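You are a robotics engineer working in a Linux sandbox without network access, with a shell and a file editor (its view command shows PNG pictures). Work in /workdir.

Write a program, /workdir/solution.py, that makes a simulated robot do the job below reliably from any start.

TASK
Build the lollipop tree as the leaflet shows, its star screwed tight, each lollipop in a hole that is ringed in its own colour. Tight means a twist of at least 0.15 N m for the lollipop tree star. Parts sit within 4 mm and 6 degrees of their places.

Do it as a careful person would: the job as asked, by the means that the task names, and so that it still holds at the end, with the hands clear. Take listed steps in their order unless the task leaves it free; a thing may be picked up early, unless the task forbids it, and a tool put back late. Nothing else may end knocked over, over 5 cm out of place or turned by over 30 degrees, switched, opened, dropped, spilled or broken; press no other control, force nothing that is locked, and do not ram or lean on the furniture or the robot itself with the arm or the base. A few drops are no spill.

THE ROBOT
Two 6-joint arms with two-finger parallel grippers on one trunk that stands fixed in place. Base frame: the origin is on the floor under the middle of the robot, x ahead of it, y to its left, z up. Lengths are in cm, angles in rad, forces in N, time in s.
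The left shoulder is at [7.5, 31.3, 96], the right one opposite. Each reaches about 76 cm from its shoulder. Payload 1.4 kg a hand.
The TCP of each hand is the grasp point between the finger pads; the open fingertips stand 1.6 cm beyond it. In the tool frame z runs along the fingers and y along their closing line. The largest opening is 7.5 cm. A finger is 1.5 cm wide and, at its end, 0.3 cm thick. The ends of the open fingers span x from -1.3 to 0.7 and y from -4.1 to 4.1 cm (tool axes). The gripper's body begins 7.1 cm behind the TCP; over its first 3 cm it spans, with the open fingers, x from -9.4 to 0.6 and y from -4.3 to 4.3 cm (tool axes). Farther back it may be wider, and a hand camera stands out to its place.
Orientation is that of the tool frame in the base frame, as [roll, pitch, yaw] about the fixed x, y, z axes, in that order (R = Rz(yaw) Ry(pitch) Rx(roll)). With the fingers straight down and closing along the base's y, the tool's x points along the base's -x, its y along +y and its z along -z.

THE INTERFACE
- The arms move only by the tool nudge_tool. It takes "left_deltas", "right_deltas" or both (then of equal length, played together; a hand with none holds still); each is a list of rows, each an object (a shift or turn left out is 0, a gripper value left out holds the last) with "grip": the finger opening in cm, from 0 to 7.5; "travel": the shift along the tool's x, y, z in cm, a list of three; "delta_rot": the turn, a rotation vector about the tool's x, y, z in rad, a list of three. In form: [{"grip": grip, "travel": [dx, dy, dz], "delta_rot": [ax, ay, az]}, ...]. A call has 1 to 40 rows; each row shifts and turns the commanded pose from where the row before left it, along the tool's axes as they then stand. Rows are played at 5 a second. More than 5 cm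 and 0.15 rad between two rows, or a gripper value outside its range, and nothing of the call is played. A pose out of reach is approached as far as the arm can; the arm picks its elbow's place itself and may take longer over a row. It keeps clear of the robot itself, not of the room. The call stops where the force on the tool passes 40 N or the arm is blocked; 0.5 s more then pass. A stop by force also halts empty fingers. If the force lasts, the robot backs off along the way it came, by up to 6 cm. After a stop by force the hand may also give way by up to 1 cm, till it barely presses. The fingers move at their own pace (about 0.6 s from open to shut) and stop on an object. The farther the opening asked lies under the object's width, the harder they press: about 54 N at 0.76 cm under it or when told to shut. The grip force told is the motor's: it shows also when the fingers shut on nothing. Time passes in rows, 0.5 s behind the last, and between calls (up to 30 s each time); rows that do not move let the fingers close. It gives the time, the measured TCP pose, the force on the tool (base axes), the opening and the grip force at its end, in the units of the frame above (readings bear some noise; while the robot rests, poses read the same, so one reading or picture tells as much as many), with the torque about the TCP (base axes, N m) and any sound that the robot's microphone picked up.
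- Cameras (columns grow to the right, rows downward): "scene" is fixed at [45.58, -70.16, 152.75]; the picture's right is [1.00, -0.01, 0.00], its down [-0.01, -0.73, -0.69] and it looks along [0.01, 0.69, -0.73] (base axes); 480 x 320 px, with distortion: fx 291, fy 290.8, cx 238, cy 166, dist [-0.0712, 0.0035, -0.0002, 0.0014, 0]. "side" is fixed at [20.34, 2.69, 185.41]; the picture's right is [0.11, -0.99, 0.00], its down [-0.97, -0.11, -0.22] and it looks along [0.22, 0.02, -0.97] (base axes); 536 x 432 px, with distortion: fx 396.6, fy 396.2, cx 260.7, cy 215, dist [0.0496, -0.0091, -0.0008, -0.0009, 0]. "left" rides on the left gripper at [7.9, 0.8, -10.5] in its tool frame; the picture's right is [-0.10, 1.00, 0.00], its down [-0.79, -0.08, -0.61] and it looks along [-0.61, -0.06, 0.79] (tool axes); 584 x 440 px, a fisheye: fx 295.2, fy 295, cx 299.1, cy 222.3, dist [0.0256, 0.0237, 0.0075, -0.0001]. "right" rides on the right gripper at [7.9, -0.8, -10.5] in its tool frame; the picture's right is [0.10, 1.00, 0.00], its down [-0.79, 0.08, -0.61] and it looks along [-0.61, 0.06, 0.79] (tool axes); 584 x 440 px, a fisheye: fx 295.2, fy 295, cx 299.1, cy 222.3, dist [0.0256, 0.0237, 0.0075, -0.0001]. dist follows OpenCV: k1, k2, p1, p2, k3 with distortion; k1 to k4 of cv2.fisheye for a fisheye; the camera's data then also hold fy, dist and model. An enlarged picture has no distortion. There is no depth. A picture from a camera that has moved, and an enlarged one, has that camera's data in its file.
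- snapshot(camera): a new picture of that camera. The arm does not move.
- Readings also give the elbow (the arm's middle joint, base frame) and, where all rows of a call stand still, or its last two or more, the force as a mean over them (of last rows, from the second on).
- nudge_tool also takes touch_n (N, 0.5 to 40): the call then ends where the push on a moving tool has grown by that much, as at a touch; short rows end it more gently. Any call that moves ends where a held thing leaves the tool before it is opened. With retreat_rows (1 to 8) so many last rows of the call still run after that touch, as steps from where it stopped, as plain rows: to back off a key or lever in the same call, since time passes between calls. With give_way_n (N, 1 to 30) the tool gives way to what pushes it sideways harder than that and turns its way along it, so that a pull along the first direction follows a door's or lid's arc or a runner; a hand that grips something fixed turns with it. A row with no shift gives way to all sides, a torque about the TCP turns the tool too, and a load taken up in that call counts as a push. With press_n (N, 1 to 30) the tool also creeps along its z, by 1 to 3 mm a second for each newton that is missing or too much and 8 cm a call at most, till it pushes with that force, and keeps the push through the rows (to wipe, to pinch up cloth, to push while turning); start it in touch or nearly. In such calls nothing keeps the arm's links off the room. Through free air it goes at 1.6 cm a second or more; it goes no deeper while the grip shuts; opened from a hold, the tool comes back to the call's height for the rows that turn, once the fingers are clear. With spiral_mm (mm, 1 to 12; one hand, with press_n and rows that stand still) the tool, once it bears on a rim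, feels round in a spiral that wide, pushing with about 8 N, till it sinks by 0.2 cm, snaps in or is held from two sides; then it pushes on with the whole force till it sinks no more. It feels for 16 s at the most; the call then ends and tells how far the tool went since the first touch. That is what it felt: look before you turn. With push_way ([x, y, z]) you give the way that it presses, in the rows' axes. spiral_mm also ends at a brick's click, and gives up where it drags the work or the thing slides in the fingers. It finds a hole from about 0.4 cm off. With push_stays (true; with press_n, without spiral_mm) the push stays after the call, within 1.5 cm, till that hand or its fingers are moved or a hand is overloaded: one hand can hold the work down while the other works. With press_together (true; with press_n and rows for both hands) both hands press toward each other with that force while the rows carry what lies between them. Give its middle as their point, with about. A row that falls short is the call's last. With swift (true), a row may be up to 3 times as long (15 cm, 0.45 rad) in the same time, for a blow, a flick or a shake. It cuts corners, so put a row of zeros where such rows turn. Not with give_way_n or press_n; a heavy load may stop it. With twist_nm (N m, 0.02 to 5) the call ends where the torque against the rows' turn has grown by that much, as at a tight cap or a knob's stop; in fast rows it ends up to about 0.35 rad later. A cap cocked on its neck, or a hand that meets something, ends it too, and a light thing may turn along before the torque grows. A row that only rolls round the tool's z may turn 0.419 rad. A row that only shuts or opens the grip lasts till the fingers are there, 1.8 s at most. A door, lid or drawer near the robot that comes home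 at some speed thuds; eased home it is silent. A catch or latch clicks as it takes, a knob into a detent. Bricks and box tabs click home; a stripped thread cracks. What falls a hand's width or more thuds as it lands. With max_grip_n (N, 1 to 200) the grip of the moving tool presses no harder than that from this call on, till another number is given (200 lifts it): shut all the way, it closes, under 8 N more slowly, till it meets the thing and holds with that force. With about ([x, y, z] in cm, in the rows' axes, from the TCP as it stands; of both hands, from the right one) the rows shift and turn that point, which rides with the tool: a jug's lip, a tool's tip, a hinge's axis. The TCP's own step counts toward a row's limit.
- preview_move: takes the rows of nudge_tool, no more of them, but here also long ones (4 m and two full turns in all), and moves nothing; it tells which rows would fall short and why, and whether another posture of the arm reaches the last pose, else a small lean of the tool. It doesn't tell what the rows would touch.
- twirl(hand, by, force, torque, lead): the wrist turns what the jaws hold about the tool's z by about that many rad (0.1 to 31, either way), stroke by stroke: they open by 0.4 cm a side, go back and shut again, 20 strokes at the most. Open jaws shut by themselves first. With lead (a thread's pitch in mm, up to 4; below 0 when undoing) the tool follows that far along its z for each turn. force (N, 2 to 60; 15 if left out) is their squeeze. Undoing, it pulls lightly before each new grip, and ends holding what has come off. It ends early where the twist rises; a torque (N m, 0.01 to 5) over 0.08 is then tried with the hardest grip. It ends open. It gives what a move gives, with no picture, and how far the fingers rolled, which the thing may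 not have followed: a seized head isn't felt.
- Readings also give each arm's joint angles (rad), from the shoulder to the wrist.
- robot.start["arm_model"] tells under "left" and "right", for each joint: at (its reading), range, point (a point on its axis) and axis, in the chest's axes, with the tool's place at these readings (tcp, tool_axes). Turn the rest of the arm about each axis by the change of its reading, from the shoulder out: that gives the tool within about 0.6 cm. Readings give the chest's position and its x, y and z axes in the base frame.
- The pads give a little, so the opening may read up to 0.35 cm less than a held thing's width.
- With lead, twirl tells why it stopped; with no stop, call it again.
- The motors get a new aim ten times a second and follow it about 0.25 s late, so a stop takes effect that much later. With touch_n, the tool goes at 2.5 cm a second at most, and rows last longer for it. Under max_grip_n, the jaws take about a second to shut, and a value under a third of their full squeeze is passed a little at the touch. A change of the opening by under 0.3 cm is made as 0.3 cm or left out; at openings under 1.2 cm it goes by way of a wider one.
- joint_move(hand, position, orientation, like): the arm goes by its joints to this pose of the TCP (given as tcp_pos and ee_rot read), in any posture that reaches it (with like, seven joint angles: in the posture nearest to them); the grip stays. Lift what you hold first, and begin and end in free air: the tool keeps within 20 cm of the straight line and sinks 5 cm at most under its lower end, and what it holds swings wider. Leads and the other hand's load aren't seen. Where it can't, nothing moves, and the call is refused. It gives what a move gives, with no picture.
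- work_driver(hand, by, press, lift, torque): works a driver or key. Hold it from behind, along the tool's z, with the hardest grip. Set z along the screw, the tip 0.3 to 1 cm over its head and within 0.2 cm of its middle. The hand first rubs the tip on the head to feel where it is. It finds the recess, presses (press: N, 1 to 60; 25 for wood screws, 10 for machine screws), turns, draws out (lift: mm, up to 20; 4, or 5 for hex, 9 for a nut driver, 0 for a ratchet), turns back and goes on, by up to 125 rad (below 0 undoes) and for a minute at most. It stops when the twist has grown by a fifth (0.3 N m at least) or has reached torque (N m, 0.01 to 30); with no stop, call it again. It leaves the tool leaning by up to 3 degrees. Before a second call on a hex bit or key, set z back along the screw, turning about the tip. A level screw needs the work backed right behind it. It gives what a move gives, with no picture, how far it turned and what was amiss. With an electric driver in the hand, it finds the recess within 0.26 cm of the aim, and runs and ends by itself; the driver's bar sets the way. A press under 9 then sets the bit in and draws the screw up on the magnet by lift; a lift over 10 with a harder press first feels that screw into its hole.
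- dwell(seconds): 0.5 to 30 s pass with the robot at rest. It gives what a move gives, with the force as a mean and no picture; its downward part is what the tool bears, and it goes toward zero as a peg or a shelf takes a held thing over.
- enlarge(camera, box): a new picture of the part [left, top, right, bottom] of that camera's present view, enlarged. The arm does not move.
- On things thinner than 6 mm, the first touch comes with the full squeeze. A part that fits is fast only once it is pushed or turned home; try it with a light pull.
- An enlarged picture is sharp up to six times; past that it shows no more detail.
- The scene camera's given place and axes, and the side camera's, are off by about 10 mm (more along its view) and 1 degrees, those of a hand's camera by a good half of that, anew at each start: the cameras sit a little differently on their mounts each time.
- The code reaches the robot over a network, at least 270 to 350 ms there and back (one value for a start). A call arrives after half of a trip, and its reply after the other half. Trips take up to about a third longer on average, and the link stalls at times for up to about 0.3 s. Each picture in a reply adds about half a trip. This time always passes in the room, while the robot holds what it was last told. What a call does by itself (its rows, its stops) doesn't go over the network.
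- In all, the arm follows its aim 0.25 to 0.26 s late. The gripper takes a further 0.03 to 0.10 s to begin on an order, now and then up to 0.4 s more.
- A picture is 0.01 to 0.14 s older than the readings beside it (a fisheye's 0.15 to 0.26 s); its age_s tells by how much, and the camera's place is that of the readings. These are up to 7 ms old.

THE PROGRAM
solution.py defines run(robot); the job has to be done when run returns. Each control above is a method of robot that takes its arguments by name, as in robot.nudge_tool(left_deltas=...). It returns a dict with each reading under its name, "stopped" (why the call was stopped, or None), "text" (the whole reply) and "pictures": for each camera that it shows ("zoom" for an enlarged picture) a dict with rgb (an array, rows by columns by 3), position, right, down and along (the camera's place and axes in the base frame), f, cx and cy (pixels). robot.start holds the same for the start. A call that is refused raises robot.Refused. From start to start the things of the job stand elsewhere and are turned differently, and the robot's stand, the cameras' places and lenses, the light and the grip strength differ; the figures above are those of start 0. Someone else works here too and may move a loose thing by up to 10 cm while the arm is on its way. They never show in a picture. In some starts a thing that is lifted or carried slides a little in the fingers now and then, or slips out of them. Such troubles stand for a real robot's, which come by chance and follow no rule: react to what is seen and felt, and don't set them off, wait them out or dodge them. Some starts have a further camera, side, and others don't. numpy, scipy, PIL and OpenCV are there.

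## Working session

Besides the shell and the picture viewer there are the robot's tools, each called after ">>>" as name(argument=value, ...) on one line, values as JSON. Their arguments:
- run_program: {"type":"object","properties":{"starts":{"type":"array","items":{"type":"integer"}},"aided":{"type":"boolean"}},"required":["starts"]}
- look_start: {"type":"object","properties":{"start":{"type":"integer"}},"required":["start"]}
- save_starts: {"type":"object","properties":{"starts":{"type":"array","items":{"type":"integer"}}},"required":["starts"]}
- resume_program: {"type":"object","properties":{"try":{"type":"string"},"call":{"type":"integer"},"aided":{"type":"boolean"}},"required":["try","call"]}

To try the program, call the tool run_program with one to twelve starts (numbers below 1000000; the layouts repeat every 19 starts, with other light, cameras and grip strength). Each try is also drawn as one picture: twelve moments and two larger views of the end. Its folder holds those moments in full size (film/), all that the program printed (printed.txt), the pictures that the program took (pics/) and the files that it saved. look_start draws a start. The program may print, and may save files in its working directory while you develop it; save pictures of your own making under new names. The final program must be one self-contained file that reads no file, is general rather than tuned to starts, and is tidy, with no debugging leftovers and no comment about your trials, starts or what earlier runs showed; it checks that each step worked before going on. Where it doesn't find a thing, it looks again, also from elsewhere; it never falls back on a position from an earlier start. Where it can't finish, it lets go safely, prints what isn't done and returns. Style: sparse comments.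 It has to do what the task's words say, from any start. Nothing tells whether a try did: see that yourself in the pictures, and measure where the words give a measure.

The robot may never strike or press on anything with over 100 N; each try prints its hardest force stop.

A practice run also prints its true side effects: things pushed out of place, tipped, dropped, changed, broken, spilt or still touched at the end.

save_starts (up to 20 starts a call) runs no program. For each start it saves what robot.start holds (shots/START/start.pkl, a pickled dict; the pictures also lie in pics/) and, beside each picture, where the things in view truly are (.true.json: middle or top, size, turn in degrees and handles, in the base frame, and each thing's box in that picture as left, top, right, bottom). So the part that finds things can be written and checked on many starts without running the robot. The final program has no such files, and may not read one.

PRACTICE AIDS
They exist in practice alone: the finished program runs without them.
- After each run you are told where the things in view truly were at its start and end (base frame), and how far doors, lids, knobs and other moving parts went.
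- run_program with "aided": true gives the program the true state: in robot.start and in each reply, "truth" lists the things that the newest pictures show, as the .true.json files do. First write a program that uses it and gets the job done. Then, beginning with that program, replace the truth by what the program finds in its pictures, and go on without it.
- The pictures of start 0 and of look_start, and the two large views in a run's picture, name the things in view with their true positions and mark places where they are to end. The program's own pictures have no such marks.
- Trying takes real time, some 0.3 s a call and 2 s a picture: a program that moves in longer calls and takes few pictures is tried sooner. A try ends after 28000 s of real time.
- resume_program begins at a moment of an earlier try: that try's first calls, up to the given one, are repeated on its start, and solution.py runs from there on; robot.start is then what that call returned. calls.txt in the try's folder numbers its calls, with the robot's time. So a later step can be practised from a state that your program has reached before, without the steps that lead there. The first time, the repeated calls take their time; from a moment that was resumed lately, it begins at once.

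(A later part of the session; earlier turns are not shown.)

View /workdir/runs/035_start5/film.png

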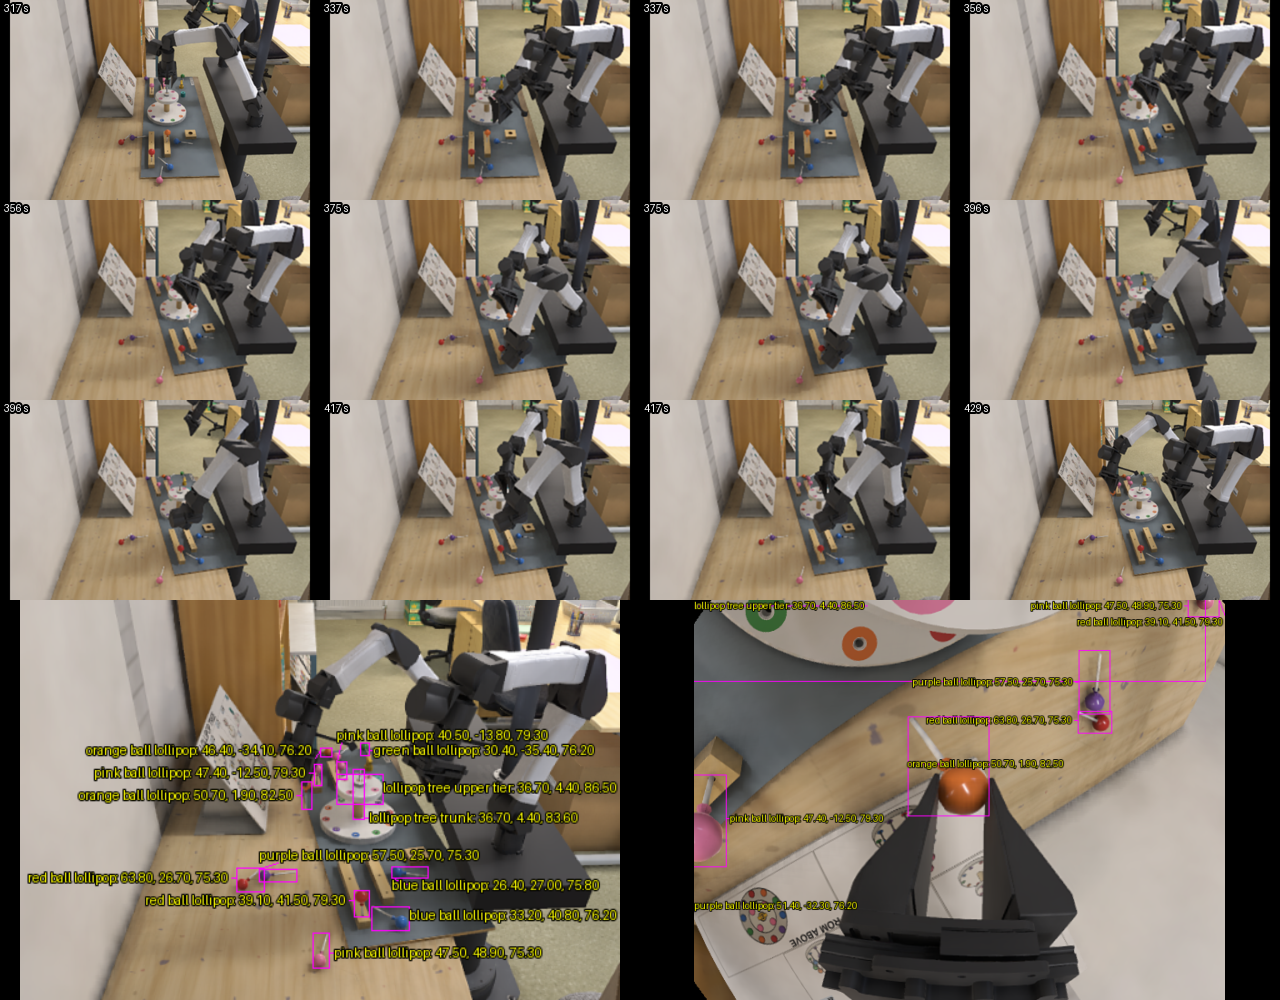

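```bash
cd /workdir && wc -l dev/*.py && cat dev/e1.py
```

```text
    60 dev/dbg.py
    41 dev/e1.py
    34 dev/e2.py
     2 dev/e3.py
    18 dev/e4.py
    13 dev/e5.py
    23 dev/e6.py
    21 dev/e7.py
     6 dev/e8.py
    10 dev/e9.py
   244 dev/p1.py
   112 dev/p2.py
    51 dev/p2a.py
   179 dev/p2b.py
   300 dev/p2c.py
   169 dev/p3.py
   195 dev/p4.py
   204 dev/p5.py
   216 dev/p6.py
   182 dev/p7.py
   159 dev/p8.py
    65 dev/p8a.py
   178 dev/p9.py
    87 dev/x0.py
   103 dev/x1.py
  2672 total
class Lab(Job):
    def hold_over(self,slot):
        place=self.base@slot.home;loose=self.loose(slot.label);outlook=self.outlook(loose[0],[place])
        thing=min(loose,key=lambda t:self.best_pick(t,outlook)[0]);T=self.bring(thing,place,outlook);arm=thing.holder
        self.park(self.other(arm));self.go(arm,arm.ik(pose(3*Z)@T));return arm,Joint(arm,self.base@pose(slot.mouth))
    def method(self,j,m,off):
        arm=j.arm;y=unit(axis(inv(j.mouth)@arm.T,1)*[1,1,0]);x=np.cross(y,Z)
        tilt=.12*np.cross(Z,y)*(m=='T')
        j.hover(off+.3*Z,tilt,tries=2)
        if m=='S':
            way=arm.T[:3,:3].T@-axis(j.mouth)
            r=arm.robot.nudge_tool(**{arm.name+'_deltas':[{}]*3},press_n=3,spiral_mm=5,push_way=way.tolist());arm.read(r);arm.aim=arm.motors
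            LOG('   spiral',r['text'][:330].replace('\n',' '),j.tip);return 1 if j.tip[2]<-.3 else 0
        b=j.bias.copy()
        for k in range(3):
            depth=.55
            if k==0:
                tip=j.move(off-depth*Z,tilt,1.5)
                if tip[2]<-.3: return .5
            j.correct((j.tip-off)*[1,1,0],.7)
            if m in 'RT':
                P=[off+x*(.25-.5*t)*(-1)**k+y*.45*np.sin(t*2*PI*4) for t in np.linspace(0,1,33)]
            else:
                P=[off+(x*np.cos(a)+y*np.sin(a))*(.5-.3*a/(8*PI)) for a in np.linspace(0,8*PI,33)]
            P+=[off]
            arm.play(list(arm.ik(np.array([pose(j.bias)@j.tool(p-depth*Z,tilt) for p in P]))))
            LOG('      scan',m,j.tip,arm.force)
            if j.tip[2]<-.3: j.bias=b;return k+1
        j.bias=b;return 0
def run(robot):
    t=REVIVE('/workdir/runs/033_start5/at187.pkl',robot,Lab)
    lower=sorted(map(Slot,t.ring_colours,BASE_HOLES),key=lambda slot:-slot.mouth[0])
    slot=lower[2];arm,j=t.hold_over(slot)
    for n in range(20):
        m='RTCS'[n%4]
        if t.line_up(j,slot.mouth,.9)>.35: t.line_up(j,slot.mouth,.9)
        c=arm.robot.clock;off=0*Z if n<8 else .15*circle(1,start=t.random.uniform(0,7))[0]
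        r=t.method(j,m,off)
        home=r and j.sink()
        LOG('RESULT',m,r,home,norm(off),j.tip,arm.robot.clock-c)
        arm.retreat((1.2-j.tip[2])*Z);j.bias=at(arm.bias)
```

```bash
cd /workdir && cat dev/p8.py dev/p9.py
```

```text
# ---------------------------------------------------------------- joining

class Joint:
    """Leads an arm's load to a mouth: a hole's rim or a peg's top, with z up."""

    def __init__(self, arm, mouth):
        self.arm, self.thing = arm, arm.load
        self.entry = pose(ENTRY[self.thing.kind] * Z)
        self.bias = at(arm.bias)
        self.face(mouth)

    def face(self, mouth):
        M = inv(mouth) @ self.thing.T
        yaw = np.arctan2(M[1, 0] - M[0, 1], M[0, 0] + M[1, 1])
        self.mouth = mouth @ turn(Z, yaw - wrap(yaw, PI / 2) * (SYMMETRY[self.thing.kind] == 4))

    @property
    def tip(self):
        return at(inv(self.mouth) @ self.thing.T @ self.entry)

    def tool(self, point, tilt=0 * Z):
        return self.mouth @ pose(point) @ turn(tilt) @ inv(self.entry) @ self.arm.hold

    def move(self, point, tilt=0 * Z, speed=2.5, **options):
        self.arm.slide(pose(self.bias) @ self.tool(point, tilt), speed, **options)
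        LOG('      to', np.array(point), 'tip', self.tip, 'tilt', np.degrees(rotvec(inv(self.mouth) @ self.thing.T)), 'F', self.arm.force)  #D
        return self.tip

    def correct(self, miss, share):
        self.bias = self.bias - share * self.mouth[:3, :3] @ miss

    def hover(self, point, tilt=0 * Z, within=0.12, tries=3):
        for _ in range(tries):
            miss = self.move(point, tilt) - point
            if norm(miss[:2]) < within and abs(miss[2]) < 0.25:
                break
            self.correct(miss, 0.6)

    def drop_in(self, offset):
        """Tries to slip the load's tip in by lowering it straight."""
        for _ in range(2):
            self.hover(offset + 0.35 * Z)
            if self.move(offset - 0.75 * Z, speed=1.5)[2] < -0.38:
                return True
        return False

    def dip(self, corner):
        return np.cross(Z, unit(corner)) * (0.18 if self.thing.kind == 'trunk' else -0.15)

    def corner_in(self, corner, offset):
        """Dips one corner of a square joint in, slides it home along the diagonal and straightens up."""
        tilt = self.dip(corner)
        self.hover(offset - 0.25 * corner + 0.85 * Z, tilt, 0.15, 2)
        self.move(offset - 0.25 * corner - 0.5 * Z, tilt, 1.5)
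        self.move(offset + 0.45 * corner - 0.7 * Z, tilt, 1.2)
        self.move(offset + 0.1 * corner - 1.2 * Z, speed=1.5)
        return self.tip[2] < -0.55

    def push_home(self):
        """Pushes the load down, rocking it if it sticks."""
        depth = SUNK[self.thing.kind]
        for tilt in [0 * Z, *circle(4, 0.035), 0 * Z]:
            tip = self.move(-(depth + 0.9) * Z, tilt)
            if tip[2] < 0.4 - depth:
                self.move([*tip[:2], tip[2] - 0.2])
                return True
        return False

    def sink(self):
        """Lowers a stick to its hole's bottom in stages, as a hard push on the rim would swing it round in the fingers."""
        return all(self.move(-aim * Z)[2] < -least for aim, least in ((1.3, 0.8), (2.1, 1.15)))

    def centre_tip(self):
        """Rocks a stick in its hole till its tip stands in the middle, from where it leans least."""
        about = unit(np.cross(Z, axis(inv(self.mouth) @ self.arm.T, 1)))
        level = self.tip[2]
        for lean in -0.1, 0.045:
            tip = self.move((level - 0.6) * Z, lean * about)
        self.move([*tip[:2], level - 0.15], lean * about)


class Fitter(Hands):
    def marks(self, upper):
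        """What can be seen of the tree's base or of its upper part, in the base's frame."""
        if not upper:
            return ring_pieces(BASE_HOLES, self.ring_colours)
        return ring_pieces(TIER_HOLES + BODY * Z, ['pink'] * 4) + [('steel', tube(0.3, ROD - 0.9, ROD, 12))]

    def line_up(self, joint, mouth, height):
        """Hovers over a mouth, given in the base's frame, and measures both the load and the tree; gives the change at the tip."""
        arm, upper = joint.arm, mouth[2] > 0 and joint.thing.kind != 'tier'
        point = height * Z
        if joint.thing.kind == 'lollipop':
            # The white tip shows best against the far side of the coloured ring.
            eye = at(inv(joint.mouth) @ joint.tool(point) @ arm.eye)
            behind = -0.85 * unit(eye * [1, 1, 0])
            point = behind + (eye - behind) * height / eye[2]
        joint.move(point, speed=4)
        marks = self.marks(upper)
        near = np.array([points.mean(0) for _, points in marks])
        view = self.sight(arm, joint.thing, carry(self.base, near[norm((near - mouth)[:, :2]) < 9.5]), 1.5)
        before, tip = arm.hold, joint.tip
        self.check_hold(arm, view)
        if norm(rotvec(inv(before) @ arm.hold)) > 0.2:
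            raise Trouble(f'the {joint.thing.name} has turned in the hand')
        spread = [0.25, 0.25, 0.12, 0.025, 0.025, 0.05] if upper else [0.25, 0.25, 0.12, 0.008, 0.008, 0.015]
        tree, quality = fit([view], marks, self.base, spread, pivot=pose(mouth * [1, 1, 0]))
        LOG('   tree', carry(tree, [mouth])[0] - carry(self.base, [mouth])[0], np.degrees(rotvec(tree @ inv(self.base))), 'q', quality); SHOT(view, 'tree', (marks, tree), (arm.load.pieces, arm.load.T))  #D
        if quality < 0.2:
            raise Shifted('the tree is not where it was')
        joint.face(tree @ pose(mouth))
        return norm(joint.tip - tip)

    def enter(self, joint, mouth, offset):
        """Tries once to push the load home."""
        arm, kind = joint.arm, joint.thing.kind
        lead = (ROD - SHAFT) * (kind == 'tier')
        if self.line_up(joint, mouth, lead + 0.9) > 0.35:
            self.line_up(joint, mouth, lead + 0.9)
        if SYMMETRY[kind] == 4:
            if lead:
                joint.hover((lead + 0.5) * Z)
            corners = brick([-1, 1], [-1, 1], [0])
            tools = np.array([joint.tool(0 * Z, joint.dip(corner)) for corner in corners])
            cost = self.trial(arm, tools, [(0 * Z, 0, arm.width), (Z, 0, arm.width)], [joint.thing])
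            entered = joint.corner_in(corners[np.argmin(cost + self.random.uniform(0, 0.5, 4))], offset)
        else:
            entered = joint.drop_in(offset)
        return entered and (kind == 'star' or (joint.sink() if kind == 'lollipop' else joint.push_home()))

    def seat(self, arm, mouth, T):
        """Joins the load, still held, to the tree; T is the tool's pose when it is home."""
        thing = arm.load
        self.park(self.other(arm))
        self.go(arm, arm.ik(pose(RISE[thing.kind] * Z) @ T))
        joint = Joint(arm, self.base @ pose(mouth))
        ahead = unit(at(inv(self.base @ pose(mouth)) @ T @ arm.eye) * [1, 1, 0])
        try:
            for offset in [0 * Z, 0 * Z, *0.2 * self.random.permutation([ahead, -ahead]), *0.2 * self.random.permutation(np.cross([Z, -Z], ahead))]:
                if self.enter(joint, mouth, offset):
                    return joint
            raise Trouble(f'the {thing.name} does not go in')
        except Trouble:
            arm.retreat(max(RISE[thing.kind] - SUNK[thing.kind] - joint.tip[2], 0.5) * Z)
            raise

    def leave(self, joint):
        """Lets go of a part that is home and sees that it stays there; gives how far its middle is off."""
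        arm, thing = joint.arm, joint.thing
        self.let_go(arm, 0.8)
        thing.T = home = joint.mouth @ pose(-(SUNK[thing.kind] + ENTRY[thing.kind]) * Z)
        seen = self.spot(arm, thing, [], 2)
        off = thing.middle - carry(home, [MIDDLE[thing.kind] * Z])[0]
        LOG('   left', off, axis(thing.T), TRUTH(arm.robot, thing), arm.robot.clock)  #D
        if not seen or norm(off) > 1.3:
            raise Lost(thing)
        return off


# ---------------------------------------------------------------- the job

class Slot:
    """A place on the tree: what belongs there, its mouth in the base's frame, and the thing that fills it."""

    def __init__(self, label, mouth):
        self.label, self.mouth, self.thing = label, mouth, None
        self.kind = 'lollipop' if label in SWEETS else label
        self.home = pose(mouth - (SUNK[self.kind] + ENTRY[self.kind]) * Z)


class Job(Turner):
    def __init__(self, robot):
        super().__init__(robot)
        self.refused, self.slots, self.last_seen = robot.Refused, [], {}

    def build(self):
        self.survey()
        self.assemble()

    def assemble(self):
        core = [Slot('trunk', 0 * Z), Slot('tier', SHAFT * Z), Slot('bead', ROD * Z), Slot('star', ROD * Z)]
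        lower = sorted(map(Slot, self.ring_colours, BASE_HOLES), key=lambda slot: -slot.mouth[0])
        upper = sorted([Slot('pink', hole + BODY * Z) for hole in TIER_HOLES], key=lambda slot: -slot.mouth[0])
        self.slots = core + lower + upper
        for slot in core:
            if not any(self.fill(slot) for _ in range(2)):
                return
        self.refind_base()
        for _ in range(3):
            for group in lower, upper:
                for limit in 18, NEVER:
                    for k, slot in enumerate(group):
                        # A hole at the back is hard to get at between filled ones.
                        hinders = any(not s.thing and s.mouth[0] > 4 and norm(s.mouth - slot.mouth) < 6 for s in group[:k])
                        if not slot.thing and (limit == NEVER or not hinders):
                            self.fill(slot, limit)
            self.inspect(lower + upper)
            if all(slot.thing for slot in self.slots):
                return

    def fill(self, slot, limit=NEVER):
        """Fills a slot, unless picking a thing for it costs more than the limit."""
        thing = None
        for _ in range(6):
            try:
                place = self.base @ slot.home
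                if not (thing and thing.holder):
                    loose = self.loose(slot.label)
                    if not loose:
                        break
                    outlook = self.outlook(loose[0], [place])
                    costs = [self.best_pick(t, outlook)[0] for t in loose]
                    if min(costs) >= min(limit + min(cost.min() for cost in outlook.values()), NEVER):
                        break
                    thing = loose[np.argmin(costs)]
                self.mount(thing, slot, self.bring(thing, place, outlook))
                break
            except (Trouble, self.refused) as trouble:
                self.recover(trouble)
        self.empty_hands()
        LOG('FILLED' if slot.thing else 'OPEN', slot.label, slot.mouth, self.arms[0].robot.clock); SAVE(f'at{CALLS[0]}', (self,))  #D
        return bool(slot.thing)

    def mount(self, thing, slot, T):
        arm = thing.holder
        joint = self.seat(arm, slot.mouth, T)
        if thing.kind == 'star':
            self.screw(arm)
        else:
            if thing.kind == 'lollipop':
                joint.centre_tip()
            self.leave(joint)
            thing.T = self.base @ slot.home
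        slot.thing, thing.placed = thing, True

    def recover(self, trouble):
        LOG('TROUBLE', repr(trouble))  #D
        try:
            if isinstance(trouble, Lost):
                self.forget(trouble.thing)
            elif isinstance(trouble, Shifted):
                self.refind_base()
        except (Trouble, self.refused) as further:
            LOG('FURTHER', repr(further))  #D
            pass

    def forget(self, thing):
        arm = thing.holder
        if arm and arm.width > EMPTY:
            self.set_aside(arm)
        elif arm:
            arm.load, thing.holder = None, None
        self.last_seen[thing.label] = thing.middle, thing.failures
        self.things.remove(thing)

    def empty_hands(self):
        for arm in self.arms:
            for _ in range(3):
                try:
                    if arm.load:
                        self.set_aside(arm)
                except (Trouble, self.refused) as trouble:
                    self.recover(trouble)

    def loose(self, label):
        """The things with this label that are still to be placed; missing ones are looked for."""
        known = lambda: [t for t in self.things if t.label == label]
        middle, failures = self.last_seen.pop(label, (None, []))
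        areas = [(pose([*middle[:2], self.floor + 2]), 10, 4)] if middle is not None else []
        sides = sorted((-1, 1), key=lambda side: -side * (middle[1] if areas else 1))
        areas += [(self.mat @ pose([3, 24 * side, 2]), 22, 8) for side in sides]
        views = []
        for centre, half, count in areas:
            if len(known()) >= WANTED[label]:
                break
            arm = self.arms[int(centre[1, 3] < self.base[1, 3])]
            self.park(self.other(arm))
            self.cover(arm, level_grid(centre, (-min(half, 18), min(half, 18) + 1), (-half, half + 1), 2.5).reshape(-1, 3), count, views)
            for thing in self.find(label, list(views)):
                LOG('   found', thing.name, at(thing.T), axis(thing.T))  #D
                if len(known()) < WANTED[label] and all(norm(thing.middle - t.middle) > 2 for t in known()) and not self.on_tree(thing):
                    thing.failures = failures
                    self.things.append(thing)
        return [t for t in known() if not t.placed]

    def on_tree(self, thing):
        return any(solid.distance(thing.middle) < 0.6 for t in self.things if t.placed for solid in solids_of(t))

    def refind_base(self):
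        """Finds the base anew from its rings; what is on it moves along."""
        views = []
        for arm in self.arms:
            self.park(self.other(arm))
            self.cover(arm, carry(self.base, BASE_HOLES), 2, views, 32)
        marks = [(view.on_level(px, self.base[2, 3]), hole) for view in views for px, hue, _ in ring_marks(view, 31) if view.ray(px)[2] < -0.4
                 for hole, colour in zip(BASE_HOLES, self.ring_colours) if hue[colour] < min(hue.values()) + 0.1]
        if len(marks) < 12:
            raise Trouble('the base is not in sight')
        points, holes = map(np.array, zip(*marks))
        turns = pose(R=self.base[:3, :3]) @ turn(Z, np.arange(-1.55, 1.55, 0.03))
        middles = points - carry(turns, holes)
        votes = np.array([np.maximum(0.8 - cdist(m, m), 0).sum(1) for m in middles])
        k, n = np.unravel_index(votes.argmax(), votes.shape)
        base, count = fit_rings(views, pose(middles[k, n]) @ turns[k], BASE_HOLES, [1, 1, 0.05, 0.002, 0.002, 0.1], (1.0, 0.6, 0.4))
        LOG('   base', at(inv(self.base) @ base), np.degrees(rotvec(inv(self.base) @ base)), count)  #D
        if count < 6:
            raise Trouble('the base is not in sight')
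        for thing in self.things:
            if thing.placed:
                thing.T = base @ inv(self.base) @ thing.T
        self.base = base

    def inspect(self, slots):
        """Looks the lollipops over and opens the slots of those that are gone."""
        views, filled = [], [slot for slot in slots if slot.thing]
        for arm in self.arms * 2:
            unseen = [at(slot.thing.T) for slot in filled if len(slot.thing.showing(views)) < 2]
            if unseen:
                self.park(self.other(arm))
                self.cover(arm, np.array(unseen), 2, views)
        for slot in filled:
            if len(slot.thing.showing(views)) < 2:
                LOG('GONE', slot.label, slot.mouth)  #D
                self.forget(slot.thing)
                slot.thing = None

    def withdraw(self):
        self.empty_hands()
        for arm in self.arms * 2:
            try:
                self.park(arm)
            except (Trouble, self.refused):
                pass
        missing = [slot.label for slot in self.slots if not slot.thing]
        print('Not done:', ', '.join(missing) or 'the whole tree') if missing or not self.slots else print('The lollipop tree is built.')
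```

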